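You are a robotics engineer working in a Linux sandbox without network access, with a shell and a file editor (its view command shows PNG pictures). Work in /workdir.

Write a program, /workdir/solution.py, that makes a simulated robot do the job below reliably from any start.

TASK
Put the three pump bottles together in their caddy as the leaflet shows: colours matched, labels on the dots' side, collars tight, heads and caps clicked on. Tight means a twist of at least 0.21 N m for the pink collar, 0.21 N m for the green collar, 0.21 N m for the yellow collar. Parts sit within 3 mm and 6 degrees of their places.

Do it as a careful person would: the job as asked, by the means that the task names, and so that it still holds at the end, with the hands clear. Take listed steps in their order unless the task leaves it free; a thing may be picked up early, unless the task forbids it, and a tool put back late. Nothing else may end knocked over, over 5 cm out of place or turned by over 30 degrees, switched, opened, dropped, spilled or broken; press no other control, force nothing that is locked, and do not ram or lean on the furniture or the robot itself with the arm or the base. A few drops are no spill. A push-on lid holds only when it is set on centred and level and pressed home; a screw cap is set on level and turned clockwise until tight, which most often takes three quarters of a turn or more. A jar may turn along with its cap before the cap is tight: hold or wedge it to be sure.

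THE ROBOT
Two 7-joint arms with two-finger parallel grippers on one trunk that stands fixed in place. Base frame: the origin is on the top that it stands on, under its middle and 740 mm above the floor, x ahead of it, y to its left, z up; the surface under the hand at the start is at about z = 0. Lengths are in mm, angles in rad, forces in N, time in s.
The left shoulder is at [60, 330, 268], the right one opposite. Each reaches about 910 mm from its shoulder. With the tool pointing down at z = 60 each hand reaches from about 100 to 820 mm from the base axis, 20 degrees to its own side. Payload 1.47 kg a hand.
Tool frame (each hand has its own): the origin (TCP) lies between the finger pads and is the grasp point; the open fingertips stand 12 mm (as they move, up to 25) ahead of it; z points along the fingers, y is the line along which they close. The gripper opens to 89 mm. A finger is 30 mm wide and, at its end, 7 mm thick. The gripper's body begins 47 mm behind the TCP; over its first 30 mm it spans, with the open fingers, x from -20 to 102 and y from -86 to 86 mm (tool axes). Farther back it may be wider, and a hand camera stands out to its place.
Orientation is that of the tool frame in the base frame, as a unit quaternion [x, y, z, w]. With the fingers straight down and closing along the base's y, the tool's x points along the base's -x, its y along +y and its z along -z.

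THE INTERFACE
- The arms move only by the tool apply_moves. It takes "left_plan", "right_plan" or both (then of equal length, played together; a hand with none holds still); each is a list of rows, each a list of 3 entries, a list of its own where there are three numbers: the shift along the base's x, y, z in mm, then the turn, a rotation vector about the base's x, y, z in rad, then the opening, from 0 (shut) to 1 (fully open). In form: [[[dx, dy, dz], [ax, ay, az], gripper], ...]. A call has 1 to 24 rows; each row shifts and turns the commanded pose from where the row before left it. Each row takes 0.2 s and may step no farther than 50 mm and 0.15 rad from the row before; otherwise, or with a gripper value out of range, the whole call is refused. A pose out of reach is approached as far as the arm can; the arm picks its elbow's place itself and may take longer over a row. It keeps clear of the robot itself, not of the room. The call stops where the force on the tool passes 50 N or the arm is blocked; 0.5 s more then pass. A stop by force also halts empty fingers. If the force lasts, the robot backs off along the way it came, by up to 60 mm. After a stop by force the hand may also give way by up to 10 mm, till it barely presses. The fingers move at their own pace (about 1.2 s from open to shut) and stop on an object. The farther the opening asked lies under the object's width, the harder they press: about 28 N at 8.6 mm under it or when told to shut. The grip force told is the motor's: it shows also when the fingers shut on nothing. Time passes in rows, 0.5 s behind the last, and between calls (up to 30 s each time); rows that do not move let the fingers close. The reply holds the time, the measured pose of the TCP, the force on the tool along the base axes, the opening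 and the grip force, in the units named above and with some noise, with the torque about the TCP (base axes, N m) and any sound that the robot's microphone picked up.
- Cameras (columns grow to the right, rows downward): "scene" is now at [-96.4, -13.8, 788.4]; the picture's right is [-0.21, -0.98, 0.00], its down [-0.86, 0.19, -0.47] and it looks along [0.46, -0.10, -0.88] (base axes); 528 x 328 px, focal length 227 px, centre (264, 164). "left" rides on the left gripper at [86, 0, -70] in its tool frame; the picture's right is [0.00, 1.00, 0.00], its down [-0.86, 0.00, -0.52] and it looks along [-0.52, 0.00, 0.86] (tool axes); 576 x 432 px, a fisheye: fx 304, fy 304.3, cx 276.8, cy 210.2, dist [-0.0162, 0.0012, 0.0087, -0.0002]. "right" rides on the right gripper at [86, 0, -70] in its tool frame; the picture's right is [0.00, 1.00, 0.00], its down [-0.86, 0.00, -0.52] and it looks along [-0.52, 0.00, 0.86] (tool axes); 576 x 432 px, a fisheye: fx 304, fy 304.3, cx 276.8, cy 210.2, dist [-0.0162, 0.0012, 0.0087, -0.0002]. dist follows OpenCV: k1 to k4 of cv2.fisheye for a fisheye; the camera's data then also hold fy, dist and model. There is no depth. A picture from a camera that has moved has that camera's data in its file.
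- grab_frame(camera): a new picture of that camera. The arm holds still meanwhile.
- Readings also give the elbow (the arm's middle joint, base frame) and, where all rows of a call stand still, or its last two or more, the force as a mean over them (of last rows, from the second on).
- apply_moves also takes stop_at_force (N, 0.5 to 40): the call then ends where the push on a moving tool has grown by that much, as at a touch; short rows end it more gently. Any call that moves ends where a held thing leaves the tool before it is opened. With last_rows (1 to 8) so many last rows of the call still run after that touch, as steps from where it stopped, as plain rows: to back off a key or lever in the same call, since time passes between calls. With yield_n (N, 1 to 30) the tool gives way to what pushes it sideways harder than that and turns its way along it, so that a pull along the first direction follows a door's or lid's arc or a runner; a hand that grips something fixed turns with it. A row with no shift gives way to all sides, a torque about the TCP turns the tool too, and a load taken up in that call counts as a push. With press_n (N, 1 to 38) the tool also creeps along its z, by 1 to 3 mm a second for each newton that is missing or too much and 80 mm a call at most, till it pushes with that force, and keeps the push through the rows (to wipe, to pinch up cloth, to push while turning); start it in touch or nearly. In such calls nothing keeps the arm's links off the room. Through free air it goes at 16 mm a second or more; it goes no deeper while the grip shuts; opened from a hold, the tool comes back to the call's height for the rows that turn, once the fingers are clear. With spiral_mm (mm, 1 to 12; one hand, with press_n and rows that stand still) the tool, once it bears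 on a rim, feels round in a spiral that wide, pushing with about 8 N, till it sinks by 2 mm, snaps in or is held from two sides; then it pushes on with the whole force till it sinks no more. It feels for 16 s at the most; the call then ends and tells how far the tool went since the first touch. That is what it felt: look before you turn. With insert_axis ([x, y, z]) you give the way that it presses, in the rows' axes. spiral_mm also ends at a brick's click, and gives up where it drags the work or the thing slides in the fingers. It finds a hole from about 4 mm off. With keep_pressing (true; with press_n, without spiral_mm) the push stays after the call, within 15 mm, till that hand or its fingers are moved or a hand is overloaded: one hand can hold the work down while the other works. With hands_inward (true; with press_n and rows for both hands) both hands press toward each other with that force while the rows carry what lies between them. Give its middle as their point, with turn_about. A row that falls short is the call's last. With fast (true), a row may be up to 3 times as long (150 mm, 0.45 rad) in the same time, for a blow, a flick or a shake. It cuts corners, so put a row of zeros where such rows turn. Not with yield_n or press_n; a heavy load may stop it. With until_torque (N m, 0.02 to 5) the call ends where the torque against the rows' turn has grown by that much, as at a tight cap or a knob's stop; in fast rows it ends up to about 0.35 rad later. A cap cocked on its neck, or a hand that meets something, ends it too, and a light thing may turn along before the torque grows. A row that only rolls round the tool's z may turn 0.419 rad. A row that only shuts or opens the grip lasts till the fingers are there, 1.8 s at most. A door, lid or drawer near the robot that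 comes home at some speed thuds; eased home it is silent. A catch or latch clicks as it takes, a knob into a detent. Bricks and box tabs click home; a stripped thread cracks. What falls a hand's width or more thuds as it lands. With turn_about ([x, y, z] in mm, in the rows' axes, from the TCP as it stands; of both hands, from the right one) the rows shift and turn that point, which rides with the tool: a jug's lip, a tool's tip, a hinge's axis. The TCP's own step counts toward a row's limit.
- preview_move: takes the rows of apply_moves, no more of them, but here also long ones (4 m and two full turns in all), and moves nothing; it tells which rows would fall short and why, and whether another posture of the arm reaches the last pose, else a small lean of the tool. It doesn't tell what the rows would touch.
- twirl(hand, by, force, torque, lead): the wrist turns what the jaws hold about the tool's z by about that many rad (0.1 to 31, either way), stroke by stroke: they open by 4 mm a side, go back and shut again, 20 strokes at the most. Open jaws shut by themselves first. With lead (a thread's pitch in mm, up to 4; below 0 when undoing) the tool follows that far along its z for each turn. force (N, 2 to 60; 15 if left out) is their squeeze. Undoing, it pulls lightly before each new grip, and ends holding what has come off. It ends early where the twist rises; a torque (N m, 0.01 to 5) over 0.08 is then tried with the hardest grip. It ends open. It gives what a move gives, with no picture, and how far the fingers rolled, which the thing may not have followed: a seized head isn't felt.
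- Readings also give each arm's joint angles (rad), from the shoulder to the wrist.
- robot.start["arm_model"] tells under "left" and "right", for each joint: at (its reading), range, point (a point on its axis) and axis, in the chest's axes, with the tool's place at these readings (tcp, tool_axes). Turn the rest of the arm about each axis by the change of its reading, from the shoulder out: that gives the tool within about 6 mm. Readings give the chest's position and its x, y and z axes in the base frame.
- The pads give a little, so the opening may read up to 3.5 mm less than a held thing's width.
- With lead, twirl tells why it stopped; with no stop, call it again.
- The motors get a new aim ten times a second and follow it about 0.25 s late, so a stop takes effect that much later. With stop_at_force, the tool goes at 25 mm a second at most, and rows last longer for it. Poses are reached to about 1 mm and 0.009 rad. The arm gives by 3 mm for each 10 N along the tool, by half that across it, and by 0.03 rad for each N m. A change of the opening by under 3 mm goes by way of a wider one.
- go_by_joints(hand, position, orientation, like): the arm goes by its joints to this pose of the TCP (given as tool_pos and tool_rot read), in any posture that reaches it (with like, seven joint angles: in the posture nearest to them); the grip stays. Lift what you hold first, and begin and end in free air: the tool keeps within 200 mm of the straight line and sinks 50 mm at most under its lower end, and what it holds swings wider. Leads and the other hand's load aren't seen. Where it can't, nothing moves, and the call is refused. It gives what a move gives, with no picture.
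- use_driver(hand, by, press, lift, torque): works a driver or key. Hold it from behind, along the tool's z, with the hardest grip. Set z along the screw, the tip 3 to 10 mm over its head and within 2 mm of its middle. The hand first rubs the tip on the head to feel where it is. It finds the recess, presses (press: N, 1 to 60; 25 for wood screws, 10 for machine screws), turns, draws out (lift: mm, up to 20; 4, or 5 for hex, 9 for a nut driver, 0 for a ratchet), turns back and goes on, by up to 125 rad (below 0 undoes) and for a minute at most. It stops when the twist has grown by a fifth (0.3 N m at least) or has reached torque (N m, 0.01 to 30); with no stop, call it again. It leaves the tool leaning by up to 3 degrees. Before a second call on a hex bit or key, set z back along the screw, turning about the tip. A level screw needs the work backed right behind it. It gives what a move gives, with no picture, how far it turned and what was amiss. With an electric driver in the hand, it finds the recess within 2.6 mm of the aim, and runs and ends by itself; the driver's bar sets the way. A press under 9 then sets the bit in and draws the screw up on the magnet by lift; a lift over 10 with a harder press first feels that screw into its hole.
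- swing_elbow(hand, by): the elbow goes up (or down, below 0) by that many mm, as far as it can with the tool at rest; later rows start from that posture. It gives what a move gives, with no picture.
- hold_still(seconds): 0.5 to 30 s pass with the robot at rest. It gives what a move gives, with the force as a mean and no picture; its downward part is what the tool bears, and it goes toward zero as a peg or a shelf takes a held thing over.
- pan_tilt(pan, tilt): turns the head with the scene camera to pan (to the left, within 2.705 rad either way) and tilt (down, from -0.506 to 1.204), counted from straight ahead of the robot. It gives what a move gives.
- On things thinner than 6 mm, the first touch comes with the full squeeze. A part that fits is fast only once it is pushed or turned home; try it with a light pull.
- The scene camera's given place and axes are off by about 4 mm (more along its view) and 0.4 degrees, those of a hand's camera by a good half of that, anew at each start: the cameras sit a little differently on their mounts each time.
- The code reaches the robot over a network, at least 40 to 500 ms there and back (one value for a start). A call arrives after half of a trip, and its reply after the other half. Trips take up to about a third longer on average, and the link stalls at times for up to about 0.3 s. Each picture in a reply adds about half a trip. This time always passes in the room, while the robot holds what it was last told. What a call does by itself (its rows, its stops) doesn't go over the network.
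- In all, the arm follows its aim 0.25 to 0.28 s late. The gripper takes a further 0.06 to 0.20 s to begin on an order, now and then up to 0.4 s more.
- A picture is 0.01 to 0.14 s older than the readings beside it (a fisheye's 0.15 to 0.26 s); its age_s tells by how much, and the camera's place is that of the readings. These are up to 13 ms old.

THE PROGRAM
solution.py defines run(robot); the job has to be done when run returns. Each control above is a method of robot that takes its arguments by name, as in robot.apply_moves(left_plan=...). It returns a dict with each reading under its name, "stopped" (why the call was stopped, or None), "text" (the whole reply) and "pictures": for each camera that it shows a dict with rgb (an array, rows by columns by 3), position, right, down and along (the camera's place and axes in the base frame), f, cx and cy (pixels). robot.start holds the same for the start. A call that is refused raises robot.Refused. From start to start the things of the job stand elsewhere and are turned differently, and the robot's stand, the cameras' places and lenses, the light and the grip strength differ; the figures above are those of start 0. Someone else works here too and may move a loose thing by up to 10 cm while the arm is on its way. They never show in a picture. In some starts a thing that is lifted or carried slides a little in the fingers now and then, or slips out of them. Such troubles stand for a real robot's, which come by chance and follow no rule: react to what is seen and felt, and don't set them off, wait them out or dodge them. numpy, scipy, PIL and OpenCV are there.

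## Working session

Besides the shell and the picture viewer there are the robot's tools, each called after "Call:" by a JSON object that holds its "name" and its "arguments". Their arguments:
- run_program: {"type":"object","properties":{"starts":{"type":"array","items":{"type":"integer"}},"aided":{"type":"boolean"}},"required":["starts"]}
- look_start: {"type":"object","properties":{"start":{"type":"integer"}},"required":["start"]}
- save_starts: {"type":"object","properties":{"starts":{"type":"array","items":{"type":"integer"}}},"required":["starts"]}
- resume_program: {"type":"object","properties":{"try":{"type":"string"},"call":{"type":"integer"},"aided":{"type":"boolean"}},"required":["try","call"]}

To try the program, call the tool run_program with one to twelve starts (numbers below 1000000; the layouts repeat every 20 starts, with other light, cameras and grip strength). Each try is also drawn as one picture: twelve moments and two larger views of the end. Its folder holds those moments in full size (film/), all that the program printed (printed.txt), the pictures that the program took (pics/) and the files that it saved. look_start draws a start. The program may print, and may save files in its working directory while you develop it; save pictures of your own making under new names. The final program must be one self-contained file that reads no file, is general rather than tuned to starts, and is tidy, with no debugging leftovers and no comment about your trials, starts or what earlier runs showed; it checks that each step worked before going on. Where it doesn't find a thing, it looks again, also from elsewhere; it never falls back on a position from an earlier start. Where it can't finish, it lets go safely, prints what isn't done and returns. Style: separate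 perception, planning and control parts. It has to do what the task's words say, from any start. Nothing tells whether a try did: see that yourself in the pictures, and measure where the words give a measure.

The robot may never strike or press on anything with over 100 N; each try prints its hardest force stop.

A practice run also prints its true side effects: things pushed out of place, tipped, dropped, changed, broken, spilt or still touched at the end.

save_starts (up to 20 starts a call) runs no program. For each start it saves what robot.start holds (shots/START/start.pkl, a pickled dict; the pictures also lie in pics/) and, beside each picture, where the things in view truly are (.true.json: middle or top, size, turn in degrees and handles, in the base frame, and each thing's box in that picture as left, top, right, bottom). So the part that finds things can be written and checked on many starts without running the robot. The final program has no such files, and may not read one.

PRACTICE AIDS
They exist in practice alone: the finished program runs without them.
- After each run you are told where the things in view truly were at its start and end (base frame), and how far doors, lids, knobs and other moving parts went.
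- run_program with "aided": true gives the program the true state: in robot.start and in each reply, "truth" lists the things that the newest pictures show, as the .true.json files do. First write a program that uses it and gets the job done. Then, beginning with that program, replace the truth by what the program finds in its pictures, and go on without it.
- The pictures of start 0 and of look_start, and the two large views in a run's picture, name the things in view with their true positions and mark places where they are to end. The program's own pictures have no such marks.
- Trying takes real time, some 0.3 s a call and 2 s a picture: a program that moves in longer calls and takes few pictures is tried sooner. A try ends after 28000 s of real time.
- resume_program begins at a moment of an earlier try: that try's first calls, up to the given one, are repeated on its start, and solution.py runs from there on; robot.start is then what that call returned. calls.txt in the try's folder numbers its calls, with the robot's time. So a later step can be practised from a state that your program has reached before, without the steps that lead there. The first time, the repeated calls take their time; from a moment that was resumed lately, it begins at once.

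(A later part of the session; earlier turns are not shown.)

Call:
{"name": "run_program", "arguments": {"starts": [224,225,226,227,228,229,230,231,232,233,234,237], "aided": true}}

```text
start 224: the program ran to its end; ended at 1749 s after 1008 calls; force stops 0; side effects: none; picture: runs/033_start224/film.png
truly, at the start (base frame, mm): bottle caddy middle [350.0, -21.0, 20.0], turned -133.0 degrees; pink bottle middle [608.0, 368.0, 53.0], turned -87.0 degrees; pink pump middle [463.0, -360.0, 83.0], turned -90.0 degrees; green bottle middle [169.0, 270.0, 23.0], turned -75.0 degrees; green pump middle [463.0, -220.0, 83.0], turned -90.0 degrees; yellow bottle middle [183.0, 144.0, 53.0], turned -179.0 degrees; yellow pump middle [463.0, -290.0, 83.0], turned -90.0 degrees; pink collar middle [518.0, -333.0, 9.0], turned -53.0 degrees; pink pump head middle [436.0, -453.0, 8.0], turned -141.0 degrees; pink travel cap middle [280.0, 389.0, 40.0], turned -3.0 degrees; green collar middle [176.0, -213.0, 9.0], turned -56.0 degrees; green pump head middle [487.0, -25.0, 8.0], turned 3.0 degrees; green travel cap middle [421.0, 141.0, 32.0], turned 45.0 degrees; yellow collar middle [342.0, -189.0, 17.0], turned 103.0 degrees; yellow pump head middle [391.0, -248.0, 16.0], turned 80.0 degrees; yellow travel cap middle [370.0, 426.0, 40.0], turned -61.0 degrees
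truly, at the end (base frame, mm): bottle caddy middle [350.0, -21.0, 20.0], turned -134.0 degrees; pink bottle middle [402.0, 33.0, 63.0], turned -133.0 degrees; pink pump middle [402.0, 33.0, 82.0], turned -66.0 degrees; green bottle middle [350.0, -21.0, 63.0], turned -133.0 degrees; green pump middle [351.0, -22.0, 82.0], turned -92.0 degrees; yellow bottle middle [298.0, -76.0, 63.0], turned -134.0 degrees; yellow pump middle [297.0, -75.0, 82.0], turned -86.0 degrees; pink collar middle [402.0, 33.0, 112.0], turned -69.0 degrees; pink pump head middle [400.0, 35.0, 144.0], turned -132.0 degrees; pink travel cap middle [402.0, 33.0, 126.0], turned 2.0 degrees; green collar middle [350.0, -21.0, 112.0], turned -58.0 degrees; green pump head middle [349.0, -20.0, 144.0], turned -131.0 degrees; green travel cap middle [350.0, -21.0, 126.0], turned 46.0 degrees; yellow collar middle [298.0, -76.0, 112.0], turned 84.0 degrees; yellow pump head middle [295.0, -73.0, 144.0], turned -133.0 degrees; yellow travel cap middle [298.0, -76.0, 126.0], turned -58.0 degrees
All three bottles are put together.

start 225: the program ran to its end; ended at 1865 s after 996 calls; force stops 0; side effects: none; picture: runs/033_start225/film.png
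truly, at the start (base frame, mm): bottle caddy middle [183.0, -105.0, 20.0], turned -16.0 degrees; pink bottle middle [174.0, 313.0, 61.0], turned 130.0 degrees; pink pump middle [363.0, -410.0, 83.0], turned -90.0 degrees; green bottle middle [85.0, 161.0, 53.0], turned -118.0 degrees; green pump middle [363.0, -270.0, 83.0], turned -90.0 degrees; yellow bottle middle [370.0, 411.0, 23.0], turned -59.0 degrees; yellow pump middle [363.0, -340.0, 83.0], turned -90.0 degrees; pink collar middle [95.0, -418.0, 9.0], turned -11.0 degrees; pink pump head middle [68.0, -225.0, 8.0], turned -95.0 degrees; pink travel cap middle [255.0, 31.0, 32.0], turned 154.0 degrees; green collar middle [305.0, -331.0, 17.0], turned -3.0 degrees; green pump head middle [303.0, -261.0, 16.0], turned -103.0 degrees; green travel cap middle [353.0, 61.0, 32.0], turned 78.0 degrees; yellow collar middle [192.0, -398.0, 17.0], turned -63.0 degrees; yellow pump head middle [140.0, -211.0, 7.0], turned -136.0 degrees; yellow travel cap middle [96.0, 14.0, 32.0], turned 36.0 degrees
truly, at the end (base frame, mm): bottle caddy middle [183.0, -105.0, 20.0], turned -16.0 degrees; pink bottle middle [111.0, -85.0, 63.0], turned -16.0 degrees; green bottle middle [183.0, -106.0, 63.0], turned -17.0 degrees; yellow bottle middle [255.0, -127.0, 63.0], turned -16.0 degrees; yellow pump middle [255.0, -127.0, 82.0], turned -84.0 degrees; pink collar middle [111.0, -85.0, 112.0], turned -6.0 degrees; pink pump head middle [111.0, -88.0, 144.0], turned -17.0 degrees; pink travel cap middle [111.0, -85.0, 126.0], turned 140.0 degrees; green collar middle [183.0, -106.0, 112.0], turned -10.0 degrees; green pump head middle [181.0, -109.0, 144.0], turned -17.0 degrees; green travel cap middle [183.0, -106.0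, 126.0], turned 87.0 degrees; yellow collar middle [255.0, -127.0, 112.0], turned -18.0 degrees; yellow pump head middle [254.0, -130.0, 144.0], turned -16.0 degrees; yellow travel cap middle [255.0, -127.0, 126.0], turned 53.0 degrees; bottle leaflet middle [514.0, -27.0, 133.0], turned -91.0 degrees; pump board middle [274.0, -340.0, 58.0], turned -90.0 degrees
Setback with the green collar: it is no longer where it was.
All three bottles are put together.

start 226: the program ran to its end; ended at 2131 s after 980 calls; force stops 0; side effects: none; picture: runs/033_start226/film.png
truly, at the start (base frame, mm): bottle caddy middle [423.0, -2.0, 20.0], turned -111.0 degrees; pink bottle middle [185.0, 419.0, 53.0], turned -143.0 degrees; pink pump middle [435.0, -364.0, 83.0], turned -98.0 degrees; green bottle middle [556.0, 367.0, 23.0], turned -4.0 degrees; green pump middle [454.0, -226.0, 83.0], turned -98.0 degrees; yellow bottle middle [385.0, 232.0, 61.0], turned -29.0 degrees; yellow pump middle [444.0, -295.0, 83.0], turned -98.0 degrees; pink collar middle [525.0, -285.0, 9.0], turned -96.0 degrees; pink pump head middle [575.0, -258.0, 8.0], turned -107.0 degrees; pink travel cap middle [251.0, 206.0, 40.0], turned -42.0 degrees; green collar middle [376.0, -470.0, 9.0], turned 171.0 degrees; green pump head middle [279.0, -416.0, 8.0], turned -5.0 degrees; green travel cap middle [395.0, 349.0, 40.0], turned 1.0 degrees; yellow collar middle [243.0, 21.0, 9.0], turned 83.0 degrees; yellow pump head middle [274.0, -81.0, 8.0], turned 176.0 degrees; yellow travel cap middle [416.0, 475.0, 19.0], turned -98.0 degrees
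truly, at the end (base frame, mm): bottle caddy middle [423.0, -2.0, 20.0], turned -111.0 degrees; pink bottle middle [451.0, 68.0, 63.0], turned -111.0 degrees; pink pump middle [450.0, 68.0, 82.0], turned -108.0 degrees; green bottle middle [423.0, -1.0, 63.0], turned -111.0 degrees; yellow bottle middle [397.0, -72.0, 63.0], turned -111.0 degrees; yellow pump middle [396.0, -72.0, 82.0], turned -93.0 degrees; pink collar middle [451.0, 68.0, 112.0], turned -110.0 degrees; pink pump head middle [447.0, 69.0, 144.0], turned -111.0 degrees; pink travel cap middle [451.0, 68.0, 126.0], turned -25.0 degrees; green collar middle [423.0, -1.0, 112.0], turned 166.0 degrees; green pump head middle [420.0, 0.0, 144.0], turned -111.0 degrees; green travel cap middle [423.0, -1.0, 126.0], turned 7.0 degrees; yellow collar middle [397.0, -72.0, 112.0], turned 57.0 degrees; yellow pump head middle [393.0, -71.0, 144.0], turned -112.0 degrees; yellow travel cap middle [397.0, -72.0, 126.0], turned -89.0 degrees; bottle leaflet middle [620.0, 6.0, 133.0], turned -88.0 degrees
Setback with the green bottle: it is no longer where it was.
All three bottles are put together.

start 227: the program ran to its end; ended at 1681 s after 930 calls; force stops 0; side effects: none; picture: runs/033_start227/film.png
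truly, at the start (base frame, mm): bottle caddy middle [361.0, -33.0, 20.0], turned -91.0 degrees; pink bottle middle [199.0, 332.0, 23.0], turned 79.0 degrees; pink pump middle [463.0, -410.0, 83.0], turned -90.0 degrees; green bottle middle [464.0, -128.0, 53.0], turned 169.0 degrees; green pump middle [463.0, -270.0, 83.0], turned -90.0 degrees; yellow bottle middle [642.0, 254.0, 53.0], turned -33.0 degrees; yellow pump middle [463.0, -340.0, 83.0], turned -90.0 degrees; pink collar middle [77.0, -173.0, 9.0], turned 98.0 degrees; pink pump head middle [526.0, -295.0, 8.0], turned 139.0 degrees; pink travel cap middle [250.0, -43.0, 32.0], turned -177.0 degrees; green collar middle [315.0, -387.0, 17.0], turned 178.0 degrees; green pump head middle [162.0, -206.0, 8.0], turned -119.0 degrees; green travel cap middle [330.0, 357.0, 40.0], turned -109.0 degrees; yellow collar middle [203.0, -507.0, 9.0], turned -159.0 degrees; yellow pump head middle [219.0, -139.0, 8.0], turned -145.0 degrees; yellow travel cap middle [189.0, 106.0, 32.0], turned -110.0 degrees
truly, at the end (base frame, mm): bottle caddy middle [360.0, -33.0, 20.0], turned -91.0 degrees; pink bottle middle [363.0, 42.0, 63.0], turned -92.0 degrees; pink pump middle [362.0, 42.0, 82.0], turned -96.0 degrees; green bottle middle [361.0, -33.0, 63.0], turned -91.0 degrees; yellow bottle middle [358.0, -108.0, 63.0], turned -91.0 degrees; yellow pump middle [358.0, -109.0, 82.0], turned -95.0 degrees; pink collar middle [363.0, 42.0, 112.0], turned 146.0 degrees; pink travel cap middle [363.0, 42.0, 126.0], turned -165.0 degrees; green collar middle [361.0, -33.0, 112.0], turned 156.0 degrees; green travel cap middle [361.0, -33.0, 126.0], turned -159.0 degrees; yellow collar middle [358.0, -108.0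, 112.0], turned -160.0 degrees; yellow pump head middle [355.0, -108.0, 144.0], turned -92.0 degrees; yellow travel cap middle [358.0, -108.0, 126.0], turned -86.0 degrees; bottle leaflet middle [612.0, -22.0, 133.0], turned -90.0 degrees; pump board middle [376.0, -340.0, 58.0], turned -90.0 degrees
All three bottles are put together.

start 228: the program ran to its end; ended at 1400 s after 781 calls; force stops 0; side effects: none; picture: runs/033_start228/film.png
truly, at the start (base frame, mm): bottle caddy middle [317.0, 33.0, 20.0], turned -169.0 degrees; pink bottle middle [395.0, 197.0, 61.0], turned 42.0 degrees; pink pump middle [463.0, -360.0, 83.0], turned -90.0 degrees; green bottle middle [406.0, 377.0, 61.0], turned -114.0 degrees; green pump middle [463.0, -220.0, 83.0], turned -90.0 degrees; yellow bottle middle [631.0, 379.0, 53.0], turned -162.0 degrees; yellow pump middle [463.0, -290.0, 83.0], turned -90.0 degrees; pink collar middle [417.0, -114.0, 9.0], turned 152.0 degrees; pink pump head middle [524.0, -287.0, 8.0], turned -171.0 degrees; pink travel cap middle [99.0, 67.0, 32.0], turned 15.0 degrees; green collar middle [339.0, -251.0, 17.0], turned -90.0 degrees; green pump head middle [425.0, -57.0, 8.0], turned 72.0 degrees; green travel cap middle [564.0, 286.0, 32.0], turned 5.0 degrees; yellow collar middle [204.0, -98.0, 9.0], turned 71.0 degrees; yellow pump head middle [313.0, -337.0, 16.0], turned -146.0 degrees; yellow travel cap middle [135.0, 183.0, 32.0], turned 161.0 degrees
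truly, at the end (base frame, mm): bottle caddy middle [317.0, 33.0, 20.0], turned -169.0 degrees; pink bottle middle [392.0, 47.0, 63.0], turned -169.0 degrees; pink pump middle [392.0, 47.0, 82.0], turned -87.0 degrees; green bottle middle [317.0, 33.0, 63.0], turned -169.0 degrees; green pump middle [317.0, 33.0, 82.0], turned -96.0 degrees; yellow bottle middle [244.0, 19.0, 63.0], turned -169.0 degrees; yellow pump middle [244.0, 18.0, 82.0], turned -86.0 degrees; pink collar middle [392.0, 47.0, 112.0], turned 149.0 degrees; pink pump head middle [391.0, 50.0, 144.0], turned -169.0 degrees; pink travel cap middle [392.0, 47.0, 126.0], turned 28.0 degrees; green collar middle [317.0, 33.0, 112.0], turned -112.0 degrees; green pump head middle [316.0, 36.0, 144.0], turned -170.0 degrees; green travel cap middle [317.0, 33.0, 126.0], turned 13.0 degrees; yellow collar middle [244.0, 19.0, 112.0], turned 61.0 degrees; yellow pump head middle [244.0, 21.0, 144.0], turned -169.0 degrees; yellow travel cap middle [244.0, 19.0, 126.0], turned 150.0 degrees
All three bottles are put together.

start 229: the program ran to its end; ended at 1728 s after 880 calls; force stops 0; side effects: none; picture: runs/033_start229/film.png
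truly, at the start (base frame, mm): bottle caddy middle [416.0, 3.0, 20.0], turned 81.0 degrees; pink bottle middle [165.0, 96.0, 53.0], turned 159.0 degrees; pink pump middle [455.0, -381.0, 83.0], turned -91.0 degrees; green bottle middle [421.0, 331.0, 61.0], turned 59.0 degrees; green pump middle [456.0, -241.0, 83.0], turned -91.0 degrees; yellow bottle middle [579.0, 372.0, 23.0], turned -11.0 degrees; yellow pump middle [456.0, -311.0, 83.0], turned -91.0 degrees; pink collar middle [340.0, -289.0, 17.0], turned 180.0 degrees; pink pump head middle [225.0, 40.0, 8.0], turned -179.0 degrees; pink travel cap middle [315.0, 21.0, 32.0], turned -127.0 degrees; green collar middle [281.0, -260.0, 17.0], turned 94.0 degrees; green pump head middle [528.0, -351.0, 8.0], turned 137.0 degrees; green travel cap middle [286.0, 345.0, 40.0], turned 21.0 degrees; yellow collar middle [200.0, -255.0, 9.0], turned -42.0 degrees; yellow pump head middle [621.0, -270.0, 8.0], turned 122.0 degrees; yellow travel cap middle [406.0, 493.0, 32.0], turned 115.0 degrees
truly, at the end (base frame, mm): bottle caddy middle [415.0, 3.0, 20.0], turned 81.0 degrees; pink bottle middle [404.0, -71.0, 63.0], turned 82.0 degrees; pink pump middle [403.0, -72.0, 82.0], turned -96.0 degrees; green bottle middle [416.0, 3.0, 63.0], turned 81.0 degrees; green pump middle [415.0, 4.0, 82.0], turned -85.0 degrees; yellow bottle middle [427.0, 77.0, 63.0], turned 81.0 degrees; yellow pump middle [428.0, 77.0, 82.0], turned -100.0 degrees; pink collar middle [404.0, -71.0, 112.0], turned 160.0 degrees; pink pump head middle [406.0, -72.0, 144.0], turned 81.0 degrees; pink travel cap middle [404.0, -71.0, 126.0], turned -137.0 degrees; green collar middle [416.0, 3.0, 112.0], turned 78.0 degrees;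 green pump head middle [418.0, 3.0, 144.0], turned 80.0 degrees; green travel cap middle [416.0, 3.0, 126.0], turned 16.0 degrees; yellow collar middle [427.0, 77.0, 112.0], turned -48.0 degrees; yellow pump head middle [431.0, 76.0, 144.0], turned 81.0 degrees; yellow travel cap middle [427.0, 77.0, 126.0], turned 112.0 degrees
All three bottles are put together.

start 230: the program ran to its end; ended at 1635 s after 871 calls; force stops 0; side effects: none; picture: runs/033_start230/film.png
truly, at the start (base frame, mm): bottle caddy middle [191.0, -149.0, 20.0], turned -109.0 degrees; pink bottle middle [138.0, 254.0, 53.0], turned 46.0 degrees; pink pump middle [413.0, -510.0, 83.0], turned -90.0 degrees; green bottle middle [343.0, -88.0, 53.0], turned -73.0 degrees; green pump middle [413.0, -370.0, 83.0], turned -90.0 degrees; yellow bottle middle [544.0, 286.0, 53.0], turned -35.0 degrees; yellow pump middle [413.0, -440.0, 83.0], turned -90.0 degrees; pink collar middle [450.0, -632.0, 9.0], turned 36.0 degrees; pink pump head middle [57.0, -425.0, 8.0], turned -169.0 degrees; pink travel cap middle [280.0, 357.0, 32.0], turned -61.0 degrees; green collar middle [255.0, -618.0, 9.0], turned 42.0 degrees; green pump head middle [192.0, -307.0, 8.0], turned 77.0 degrees; green travel cap middle [209.0, 85.0, 40.0], turned 87.0 degrees; yellow collar middle [487.0, -403.0, 9.0], turned 114.0 degrees; yellow pump head middle [192.0, -345.0, 8.0], turned -98.0 degrees; yellow travel cap middle [418.0, -111.0, 32.0], turned 50.0 degrees
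truly, at the end (base frame, mm): bottle caddy middle [191.0, -149.0, 20.0], turned -109.0 degrees; pink bottle middle [216.0, -79.0, 63.0], turned -109.0 degrees; green bottle middle [191.0, -149.0, 63.0], turned -109.0 degrees; green pump middle [192.0, -149.0, 82.0], turned -95.0 degrees; yellow bottle middle [166.0, -220.0, 63.0], turned -111.0 degrees; yellow pump middle [166.0, -221.0, 82.0], turned -81.0 degrees; pink collar middle [216.0, -79.0, 112.0], turned 13.0 degrees; pink pump head middle [213.0, -78.0, 144.0], turned -108.0 degrees; pink travel cap middle [216.0, -79.0, 126.0], turned -83.0 degrees; green collar middle [191.0, -149.0, 112.0], turned 40.0 degrees; green pump head middle [189.0, -148.0, 144.0], turned -109.0 degrees; green travel cap middle [191.0, -149.0, 126.0], turned 87.0 degrees; yellow collar middle [166.0, -220.0, 112.0], turned 113.0 degrees; yellow pump head middle [192.0, -345.0, 8.0], turned -98.0 degrees; yellow travel cap middle [418.0, -111.0, 32.0], turned 50.0 degrees; pump board middle [325.0, -439.0, 58.0], turned -90.0 degrees
Setback with the yellow head: there is no way to take it.
Setback with the yellow head: there is no way to take it.
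Setback with the yellow head: there is no way to take it.
Setback with the yellow head: there is no way to take it.
Setback with the yellow head: there is no way to take it.
Setback with the yellow head: there is no way to take it.
Setback with the yellow head: there is no way to take it.
Setback with the yellow head: there is no way to take it.
Setback with the yellow head: there is no way to take it.
Setback with the yellow head: there is no way to take it.
Setback with the yellow head: there is no way to take it.
Setback with the yellow head: there is no way to take it.
Setback with the yellow head: there is no way to take it.
Setback with the yellow head: there is no way to take it.
Setback with the yellow head: there is no way to take it.
Setback with the yellow head: there is no way to take it.
Not done: the yellow head: there is no way to take it.
Not done: the yellow cap: an earlier step is not done.

start 231: the program ran to its end; ended at 2108 s after 1056 calls; force stops 0; side effects: none; picture: runs/033_start231/film.png
truly, at the start (base frame, mm): bottle caddy middle [239.0, -184.0, 20.0], turned 164.0 degrees; pink bottle middle [151.0, 58.0, 23.0], turned -49.0 degrees; pink pump middle [413.0, -510.0, 83.0], turned -90.0 degrees; green bottle middle [429.0, -41.0, 53.0], turned 99.0 degrees; green pump middle [413.0, -370.0, 83.0], turned -90.0 degrees; yellow bottle middle [53.0, 215.0, 53.0], turned -164.0 degrees; yellow pump middle [413.0, -440.0, 83.0], turned -90.0 degrees; pink collar middle [172.0, -628.0, 9.0], turned 51.0 degrees; pink pump head middle [376.0, -593.0, 8.0], turned 145.0 degrees; pink travel cap middle [428.0, -163.0, 32.0], turned -162.0 degrees; green collar middle [159.0, -460.0, 9.0], turned -135.0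 degrees; green pump head middle [365.0, -481.0, 16.0], turned -153.0 degrees; green travel cap middle [309.0, 326.0, 32.0], turned -6.0 degrees; yellow collar middle [543.0, -464.0, 9.0], turned -60.0 degrees; yellow pump head middle [306.0, -405.0, 16.0], turned -88.0 degrees; yellow travel cap middle [324.0, -63.0, 32.0], turned -164.0 degrees
truly, at the end (base frame, mm): bottle caddy middle [239.0, -185.0, 20.0], turned 164.0 degrees; pink bottle middle [310.0, -206.0, 63.0], turned 164.0 degrees; pink pump middle [311.0, -206.0, 82.0], turned -83.0 degrees; green bottle middle [240.0, -185.0, 63.0], turned 164.0 degrees; green pump middle [239.0, -185.0, 82.0], turned -80.0 degrees; yellow bottle middle [167.0, -163.0, 63.0], turned 164.0 degrees; yellow pump middle [168.0, -163.0, 83.0], turned -91.0 degrees; pink collar middle [310.0, -206.0, 112.0], turned 33.0 degrees; pink pump head middle [312.0, -203.0, 144.0], turned 164.0 degrees; pink travel cap middle [310.0, -206.0, 126.0], turned -150.0 degrees; green collar middle [240.0, -185.0, 112.0], turned -163.0 degrees; green pump head middle [240.0, -182.0, 144.0], turned 163.0 degrees; green travel cap middle [240.0, -185.0, 126.0], turned -42.0 degrees; yellow collar middle [167.0, -163.0, 112.0], turned -60.0 degrees; yellow pump head middle [168.0, -161.0, 144.0], turned 166.0 degrees; yellow travel cap middle [167.0, -163.0, 126.0], turned -160.0 degrees
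Setback with the yellow bottle: the arm fell short.
Setback with the yellow bottle: there is no clear way to carry it.
All three bottles are put together.

start 232: the program ran to its end; ended at 1599 s after 871 calls; force stops 0; side effects: none; picture: runs/033_start232/film.png
truly, at the start (base frame, mm): bottle caddy middle [387.0, -8.0, 20.0], turned -86.0 degrees; pink bottle middle [205.0, 432.0, 53.0], turned 33.0 degrees; pink pump middle [463.0, -360.0, 83.0], turned -90.0 degrees; green bottle middle [357.0, 208.0, 61.0], turned -69.0 degrees; green pump middle [463.0, -220.0, 83.0], turned -90.0 degrees; yellow bottle middle [425.0, 124.0, 51.0], turned 56.0 degrees; yellow pump middle [463.0, -290.0, 83.0], turned -90.0 degrees; pink collar middle [210.0, -422.0, 9.0], turned 13.0 degrees; pink pump head middle [414.0, -360.0, 16.0], turned -179.0 degrees; pink travel cap middle [378.0, 484.0, 32.0], turned 70.0 degrees; green collar middle [243.0, -96.0, 9.0], turned 81.0 degrees; green pump head middle [255.0, -211.0, 16.0], turned -132.0 degrees; green travel cap middle [267.0, 133.0, 32.0], turned -56.0 degrees; yellow collar middle [469.0, -39.0, 9.0], turned -61.0 degrees; yellow pump head middle [536.0, -287.0, 8.0], turned 115.0 degrees; yellow travel cap middle [219.0, 28.0, 32.0], turned -83.0 degrees
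truly, at the end (base frame, mm): bottle caddy middle [387.0, -8.0, 20.0], turned -86.0 degrees; pink bottle middle [383.0, 67.0, 63.0], turned -86.0 degrees; pink pump middle [382.0, 68.0, 82.0], turned -82.0 degrees; green bottle middle [387.0, -7.0, 63.0], turned -86.0 degrees; yellow bottle middle [392.0, -82.0, 63.0], turned -86.0 degrees; yellow pump middle [392.0, -83.0, 82.0], turned -97.0 degrees; pink collar middle [383.0, 67.0, 112.0], turned 4.0 degrees; pink pump head middle [379.0, 68.0, 144.0], turned -86.0 degrees; pink travel cap middle [383.0, 67.0, 126.0], turned 73.0 degrees; green collar middle [387.0, -7.0, 112.0], turned 74.0 degrees; green pump head middle [385.0, -7.0, 144.0], turned -86.0 degrees; green travel cap middle [387.0, -7.0, 126.0], turned -62.0 degrees; yellow collar middle [392.0, -82.0, 112.0], turned -76.0 degrees; yellow pump head middle [389.0, -83.0, 144.0], turned -87.0 degrees; yellow travel cap middle [392.0, -82.0, 126.0], turned -78.0 degrees; bottle leaflet middle [622.0, 0.0, 133.0], turned -88.0 degrees
All three bottles are put together.

start 233: the program ran to its end; ended at 1636 s after 958 calls; force stops 0; side effects: none; picture: runs/033_start233/film.png
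truly, at the start (base frame, mm): bottle caddy middle [206.0, -54.0, 20.0], turned 20.0 degrees; pink bottle middle [419.0, 286.0, 61.0], turned 69.0 degrees; pink pump middle [356.0, -472.0, 83.0], turned -98.0 degrees; green bottle middle [358.0, 374.0, 23.0], turned -16.0 degrees; green pump middle [376.0, -333.0, 83.0], turned -98.0 degrees; yellow bottle middle [519.0, 218.0, 53.0], turned -118.0 degrees; yellow pump middle [366.0, -402.0, 83.0], turned -98.0 degrees; pink collar middle [280.0, -445.0, 17.0], turned 37.0 degrees; pink pump head middle [496.0, -428.0, 8.0], turned -151.0 degrees; pink travel cap middle [405.0, -44.0, 32.0], turned 129.0 degrees; green collar middle [220.0, -245.0, 14.0], turned 52.0 degrees; green pump head middle [266.0, -321.0, 16.0], turned -123.0 degrees; green travel cap middle [71.0, 136.0, 32.0], turned 151.0 degrees; yellow collar middle [322.0, -184.0, 9.0], turned -125.0 degrees; yellow pump head middle [368.0, -280.0, 16.0], turned -170.0 degrees; yellow travel cap middle [147.0, 144.0, 32.0], turned -11.0 degrees
truly, at the end (base frame, mm): bottle caddy middle [206.0, -54.0, 20.0], turned 20.0 degrees; pink bottle middle [136.0, -79.0, 63.0], turned 20.0 degrees; pink pump middle [137.0, -79.0, 82.0], turned -105.0 degrees; green bottle middle [207.0, -54.0, 63.0], turned 20.0 degrees; yellow bottle middle [277.0, -28.0, 63.0], turned 19.0 degrees; yellow pump middle [276.0, -28.0, 82.0], turned -92.0 degrees; pink collar middle [136.0, -79.0, 112.0], turned 31.0 degrees; pink pump head middle [138.0, -82.0, 144.0], turned 19.0 degrees; pink travel cap middle [136.0, -79.0, 126.0], turned 126.0 degrees; green collar middle [207.0, -54.0, 112.0], turned 19.0 degrees; green pump head middle [208.0, -56.0, 144.0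], turned 19.0 degrees; green travel cap middle [207.0, -54.0, 126.0], turned 141.0 degrees; yellow collar middle [277.0, -28.0, 112.0], turned -139.0 degrees; yellow pump head middle [277.0, -30.0, 144.0], turned 21.0 degrees; yellow travel cap middle [277.0, -28.0, 126.0], turned -16.0 degrees; bottle leaflet middle [572.0, -84.0, 133.0], turned -89.0 degrees
All three bottles are put together.

start 234: the program ran to its end; ended at 1657 s after 921 calls; force stops 0; side effects: none; picture: runs/033_start234/film.png
truly, at the start (base frame, mm): bottle caddy middle [221.0, -127.0, 20.0], turned -81.0 degrees; pink bottle middle [309.0, 376.0, 53.0], turned 45.0 degrees; pink pump middle [463.0, -460.0, 83.0], turned -90.0 degrees; green bottle middle [448.0, 184.0, 61.0], turned -133.0 degrees; green pump middle [463.0, -320.0, 83.0], turned -90.0 degrees; yellow bottle middle [148.0, 154.0, 23.0], turned 86.0 degrees; yellow pump middle [463.0, -390.0, 83.0], turned -90.0 degrees; pink collar middle [102.0, -472.0, 9.0], turned -35.0 degrees; pink pump head middle [459.0, -94.0, 8.0], turned -34.0 degrees; pink travel cap middle [413.0, 113.0, 40.0], turned 25.0 degrees; green collar middle [405.0, -382.0, 17.0], turned 81.0 degrees; green pump head middle [346.0, -75.0, 8.0], turned 111.0 degrees; green travel cap middle [364.0, 217.0, 40.0], turned -176.0 degrees; yellow collar middle [299.0, -489.0, 17.0], turned -115.0 degrees; yellow pump head middle [531.0, -324.0, 8.0], turned 83.0 degrees; yellow travel cap middle [348.0, -165.0, 32.0], turned 151.0 degrees
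truly, at the end (base frame, mm): bottle caddy middle [222.0, -127.0, 20.0], turned -82.0 degrees; pink bottle middle [211.0, -53.0, 63.0], turned -81.0 degrees; pink pump middle [211.0, -53.0, 82.0], turned -85.0 degrees; green bottle middle [222.0, -127.0, 63.0], turned -81.0 degrees; green pump middle [222.0, -126.0, 82.0], turned -91.0 degrees; yellow bottle middle [233.0, -201.0, 63.0], turned -82.0 degrees; pink collar middle [211.0, -53.0, 112.0], turned -22.0 degrees; pink pump head middle [208.0, -53.0, 144.0], turned -81.0 degrees; pink travel cap middle [211.0, -53.0, 126.0], turned 25.0 degrees; green collar middle [222.0, -127.0, 112.0], turned 52.0 degrees; green pump head middle [219.0, -127.0, 144.0], turned -83.0 degrees; green travel cap middle [222.0, -127.0, 126.0], turned 151.0 degrees; yellow collar middle [233.0, -201.0, 112.0], turned -138.0 degrees; yellow pump head middle [230.0, -200.0, 144.0], turned -81.0 degrees; yellow travel cap middle [233.0, -201.0, 126.0], turned 144.0 degrees; pump board middle [376.0, -390.0, 58.0], turned -90.0 degrees
Setback with the yellow cap: it is no longer where it was.
All three bottles are put together.

start 237: the program ran to its end; ended at 1709 s after 958 calls; force stops 0; side effects: none; picture: runs/033_start237/film.png
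truly, at the start (base frame, mm): bottle caddy middle [323.0, -61.0, 20.0], turned -139.0 degrees; pink bottle middle [484.0, 337.0, 53.0], turned 109.0 degrees; pink pump middle [413.0, -410.0, 83.0], turned -90.0 degrees; green bottle middle [352.0, 450.0, 23.0], turned 89.0 degrees; green pump middle [413.0, -270.0, 83.0], turned -90.0 degrees; yellow bottle middle [316.0, 54.0, 23.0], turned 79.0 degrees; yellow pump middle [413.0, -340.0, 83.0], turned -90.0 degrees; pink collar middle [242.0, -257.0, 17.0], turned 53.0 degrees; pink pump head middle [136.0, -249.0, 8.0], turned -157.0 degrees; pink travel cap middle [99.0, 23.0, 32.0], turned 125.0 degrees; green collar middle [276.0, -543.0, 9.0], turned -173.0 degrees; green pump head middle [568.0, -368.0, 8.0], turned 179.0 degrees; green travel cap middle [242.0, 83.0, 32.0], turned 7.0 degrees; yellow collar middle [317.0, -343.0, 17.0], turned -71.0 degrees; yellow pump head middle [312.0, -271.0, 16.0], turned -144.0 degrees; yellow travel cap middle [561.0, 216.0, 32.0], turned 127.0 degrees
truly, at the end (base frame, mm): bottle caddy middle [323.0, -61.0, 20.0], turned -139.0 degrees; pink bottle middle [379.0, -12.0, 63.0], turned -139.0 degrees; pink pump middle [379.0, -11.0, 82.0], turned -97.0 degrees; green bottle middle [323.0, -60.0, 63.0], turned -139.0 degrees; green pump middle [323.0, -60.0, 82.0], turned -90.0 degrees; yellow bottle middle [267.0, -109.0, 63.0], turned -140.0 degrees; yellow pump middle [267.0, -110.0, 82.0], turned -102.0 degrees; pink collar middle [379.0, -12.0, 112.0], turned 53.0 degrees; pink pump head middle [377.0, -9.0, 144.0], turned -141.0 degrees; pink travel cap middle [379.0, -12.0, 126.0], turned 102.0 degrees; green collar middle [323.0, -60.0, 112.0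], turned 166.0 degrees; green pump head middle [321.0, -57.0, 144.0], turned -139.0 degrees; green travel cap middle [323.0, -60.0, 126.0], turned 1.0 degrees; yellow collar middle [267.0, -109.0, 112.0], turned -63.0 degrees; yellow pump head middle [265.0, -108.0, 144.0], turned -142.0 degrees; yellow travel cap middle [267.0, -109.0, 126.0], turned 78.0 degrees
All three bottles are put together.
```

```bash
cd /workdir; cp -r src src_033; grep -h "press_level" runs/033_*/log.txt | sed 's/.*press_level //' | sed 's/\[(\[[^,]*, [^,]*, //' | sort | uniq -c; grep -h "install .* head seated=True" runs/033_*/log.txt | sed 's/.*tilt \([0-9]*\).*/\1/' | sort -n | uniq -c | tr '\n' ';'; echo; grep "SETBACK\|HEARD\|VALUEERROR\|NO LOOK\|LOST\|TURNED\|is_raised\|Traceback" runs/033_*/log.txt | grep -v "no way to take" | cut -c9-170; grep -n "yellow head\|hemmed\|green head\|TRUTH MOVE" runs/033_start230/log.txt | cut -c1-170 | head -40
```

```text
      9 True 144.0], 0)] 
     26 True 144.0], 1)] 
      9 0;     26 1;
_start224/log.txt:1619s #904 is_raised False err[ 0.   0.  -0.2] tilt 0+0 yaw-1 
_start225/log.txt:928s #499 SETBACK it is no longer where it was
_start226/log.txt:401s #191 SETBACK it is no longer where it was
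_start231/log.txt:631s #353 SETBACK the arm fell short
_start231/log.txt:688s #382 SETBACK there is no clear way to carry it
_start233/log.txt:1391s #788 turn_head TURNED 
_start234/log.txt:1580s #868 SETBACK it is no longer where it was
5:135s #88 grasp green head right tilt22>23 open31 (11s cpu)
6:135s #88 gets_hemmed_in green head False (11s cpu)
7:135s #88 grasp yellow head right tilt22>22 open31 (8s cpu)
8:135s #88 gets_hemmed_in yellow head False (8s cpu)
9:135s #88 grasp green head right tilt22>23 open31 (10s cpu)
10:135s #88 gets_hemmed_in green head False (10s cpu)
11:135s #88 grasp yellow head right tilt22>22 open31 (7s cpu)
12:135s #88 gets_hemmed_in yellow head False (7s cpu)
221:1225s #607 update green head q0.82 lead1.40 since0 err[-1.1  0.8 -0.5] tilt 0+0 yaw+0 
222:1225s #607 grasp green head right tilt30>30 open31 (7s cpu)
226:1263s #630 update green head q0.78 lead1.49 since122 err[-0.9  0.4 -0.5] tilt 0+0 yaw-0 
227:1263s #630 grasp green head right tilt0>seat open31 
247:1330s #676 seat_offset green head [-0.   0.4 -0.3] err[-1.2  0.5  0. ] tilt 0+0 yaw+0 
248:1330s #676 install green head seated=True err[-1.2  0.5  0. ] tilt 0+0 yaw+0
250:1339s #685 update yellow head q0.68 lead0.66 since0 err[-0.5 -0.1 -0. ] tilt 90+0 
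253:1339s #685 PRINT Setback with the yellow head: there is no way to take it.
254:1349s #691 update yellow head q0.68 lead0.91 since0 err[-0.5 -0.1 -0. ] tilt 90+0 
257:1349s #691 PRINT Setback with the yellow head: there is no way to take it.
258:1358s #697 update yellow head q0.67 lead0.91 since0 err[-0.5 -0.1 -0. ] tilt 90+0 
261:1358s #697 PRINT Setback with the yellow head: there is no way to take it.
262:1367s #703 update yellow head q0.68 lead0.89 since0 err[-0.5 -0.  -0. ] tilt 90+0 
265:1367s #703 PRINT Setback with the yellow head: there is no way to take it.
266:1377s #709 update yellow head q0.67 lead0.89 since0 err[-0.5 -0.1 -0. ] tilt 90+0 
269:1377s #709 PRINT Setback with the yellow head: there is no way to take it.
270:1387s #715 update yellow head q0.67 lead0.91 since0 err[-0.5 -0.1 -0. ] tilt 90+0 
273:1387s #715 PRINT Setback with the yellow head: there is no way to take it.
274:1397s #721 update yellow head q0.67 lead0.87 since0 err[-0.5 -0.1 -0. ] tilt 90+0 
277:1397s #721 PRINT Setback with the yellow head: there is no way to take it.
278:1407s #727 update yellow head q0.67 lead0.90 since0 err[-0.5 -0.1 -0. ] tilt 90+0 
281:1407s #727 PRINT Setback with the yellow head: there is no way to take it.
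282:1407s #727 install yellow head seated=False err[-0.5 -0.1 -0. ] tilt 90+0
284:1418s #733 update yellow head q0.68 lead0.91 since0 err[-0.5 -0.1 -0.1] tilt 90+0 
287:1418s #733 PRINT Setback with the yellow head: there is no way to take it.
288:1428s #739 update yellow head q0.67 lead0.88 since0 err[-0.5 -0.1  0. ] tilt 90+0 
291:1428s #739 PRINT Setback with the yellow head: there is no way to take it.
292:1439s #745 update yellow head q0.67 lead0.91 since0 err[-0.5 -0.1  0. ] tilt 90+0 
295:1439s #745 PRINT Setback with the yellow head: there is no way to take it.
296:1449s #751 update yellow head q0.66 lead0.90 since0 err[-0.4 -0.  -0. ] tilt 90+0 
299:1449s #751 PRINT Setback with the yellow head: there is no way to take it.
300:1459s #757 update yellow head q0.68 lead0.91 since0 err[-0.5 -0.1 -0.1] tilt 90+0 
```

```bash
cd /workdir; cat lab.py | head -90; sed -n 1,40p x5.py; sed -n '/^def grasp_candidates/,/^class Planner/p' src/d_planning.py | head -8
```

```text
from top import *
import json,glob
def picview(sc,run,n,width=89):
    f=glob.glob(f'{run}/pics/{n:03d}_*.png')[0]; p=json.load(open(f[:-3]+'json')); p['rgb']=cv2.imread(f)[...,::-1]
    h='left' if 'left' in f.split('/')[-1] else 'right'
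    T=make_pose(p['position'],Rotation.from_matrix(np.column_stack([p['right'],p['down'],p['along']])).as_matrix())@inverse(CAMERA_MOUNT)
    m=[l for l in open(run+'/calls.log') if l.startswith(f'{n-1} ')]
    if m: width=float(m[0].split(' w ')[1].split()[0])
    pl=Planner(sc,KIN); o=other_hand(h); q=KIN[h].natural(T)
    S=[Solid.of(finger_blocks(width)).at(T),Solid.of(KIN[o].blocks(KIN[o].natural(pl.parks[o]))),Body(89).solid.at(pl.parks[o])]+([Solid.of(KIN[h].blocks(q))] if q is not None else [])
    v=sc.add_view(h,p,Solid.union(S)); v.name=n; v.tool=T; return v
def picnums(run): return [n for n in sorted(int(f.split('/')[-1].split('_')[0]) for f in glob.glob(run+'/pics/*.png')) if n>0 and glob.glob(f'{run}/pics/{n:03d}_[lr]*.png')]
def surveyed(run,n=16):
    sc=Scene()
    for k in picnums(run)[:n]: picview(sc,run,k)
    sc.learn_table_colour(); return sc
import functools,ast,re
@functools.lru_cache(None)
def _maps(run):
    g=[int(l.split()[0]) for l in open(run+'/calls.txt') if 'grab_frame' in l]
    W={}
    for l in open(run+'/calls.log'):
        if ' w ' in l: W[int(l.split()[0])]=float(l.split(' w ')[1].split()[0])
    return g,picnums(run),W
def byview(sc,run,k,load=None):
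    g,p,W=_maps(run); n=p[k]
    f=glob.glob(f'{run}/pics/{n:03d}_*.png')[0]; pic=json.load(open(f[:-3]+'json')); pic['rgb']=cv2.imread(f)[...,::-1]
    h='left' if 'left' in f.split('/')[-1] else 'right'
    T=make_pose(pic['position'],Rotation.from_matrix(np.column_stack([pic['right'],pic['down'],pic['along']])).as_matrix())@inverse(CAMERA_MOUNT)
    pl=Planner(sc,KIN); o=other_hand(h); q=KIN[h].natural(T)
    S=[Solid.of(finger_blocks(W.get(g[k]-1,89))).at(T),Solid.of(KIN[o].blocks(KIN[o].natural(pl.parks[o]))),Body(89).solid.at(pl.parks[o])]+([Solid.of(KIN[h].blocks(q))] if q is not None else [])
    v=sc.add_view(h,pic,Solid.union(S)); v.name=k; v.tool=T; v.call=g[k]; return v
def viewof(run,call): return int(np.searchsorted(_maps(run)[0],call,'right'))-1
def scene_of(run):
    f='/tmp/u_'+run.split('/')[-1]+'.pkl'
    if os.path.exists(f):
        sc=pickle.load(open(f,'rb'))
        for t in [sc.caddy,sc.rack,sc.leaflet,sc.post,*sc.boards,*sc.parts.values()]: t.shape=SHAPES[t.kind]
        return sc
    sc=Scene()
    for k in range(16): byview(sc,run,k)
    sc.find_furniture(); sc.find_parts()
    for k in range(16,24): byview(sc,run,k)
    sc.calibrate(); sc.orient_caddy(); pickle.dump(sc,open(f,'wb')); return sc
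def stage(sc,kind,col):
    for k in STEPS:
        for c in COLOURS:
            p=sc.parts[k,c]
            if (k,c)==(kind,col): return p
            p.pose=sc.seat(p); p.seated=True
def whole(v,text=''):
    im=np.clip(v.image[...,::-1]*1.4,0,255).astype(np.uint8); cv2.putText(im,f'{v.name} #{v.call} {text}',(3,14),0,.5,(0,255,255)); return im
from lab import *
import time
run='runs/025_start166'
sc=scene_of(run)
stage(sc,'bottle','green'); part=sc.parts['bottle','green']; part.pose=None
for k in (48,49,50,51,52,58,59,62):
    v=byview(sc,run,k); tool=v.tool
    hold=make_pose((1,0,74.9),np.diag([-1.,1,-1]))
    t=time.time(); h=sc.fit_hold(part,tool,hold,v,0.01); t=time.time()-t
    truth=[l for l in open(run+'/calls.log') if l.startswith(f'{v.call-1} ')][0].split('held')[1].strip()
    print(k,np.round(to_outer(h,[0,0,53]),1),round(np.degrees(tilt_of(tool@h))),'true',truth,'q',round(sc.quality(part.at(tool@h),[v]),2),'firm',round(sc.quality(part.at(tool@hold),[v]),2),round(t,2))
def grasp_candidates(part):
    """All (cost, Grasp) by which the pads bear well on the part without touching what it rests on."""
    grip, shape = GRIPS[part.kind], part.shape
    floor = to_outer(part.pose, shape.vertices)[:, 2].min()
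    axis = np.outer(np.arange(*grip.stretch) + 0.5, Z)
    for frame, pitch in grasp_frames(part):
        width = grip.width if pitch is not None else 2 * shape.blocks[0].half[2]
        tip = tip_reach(width)
```

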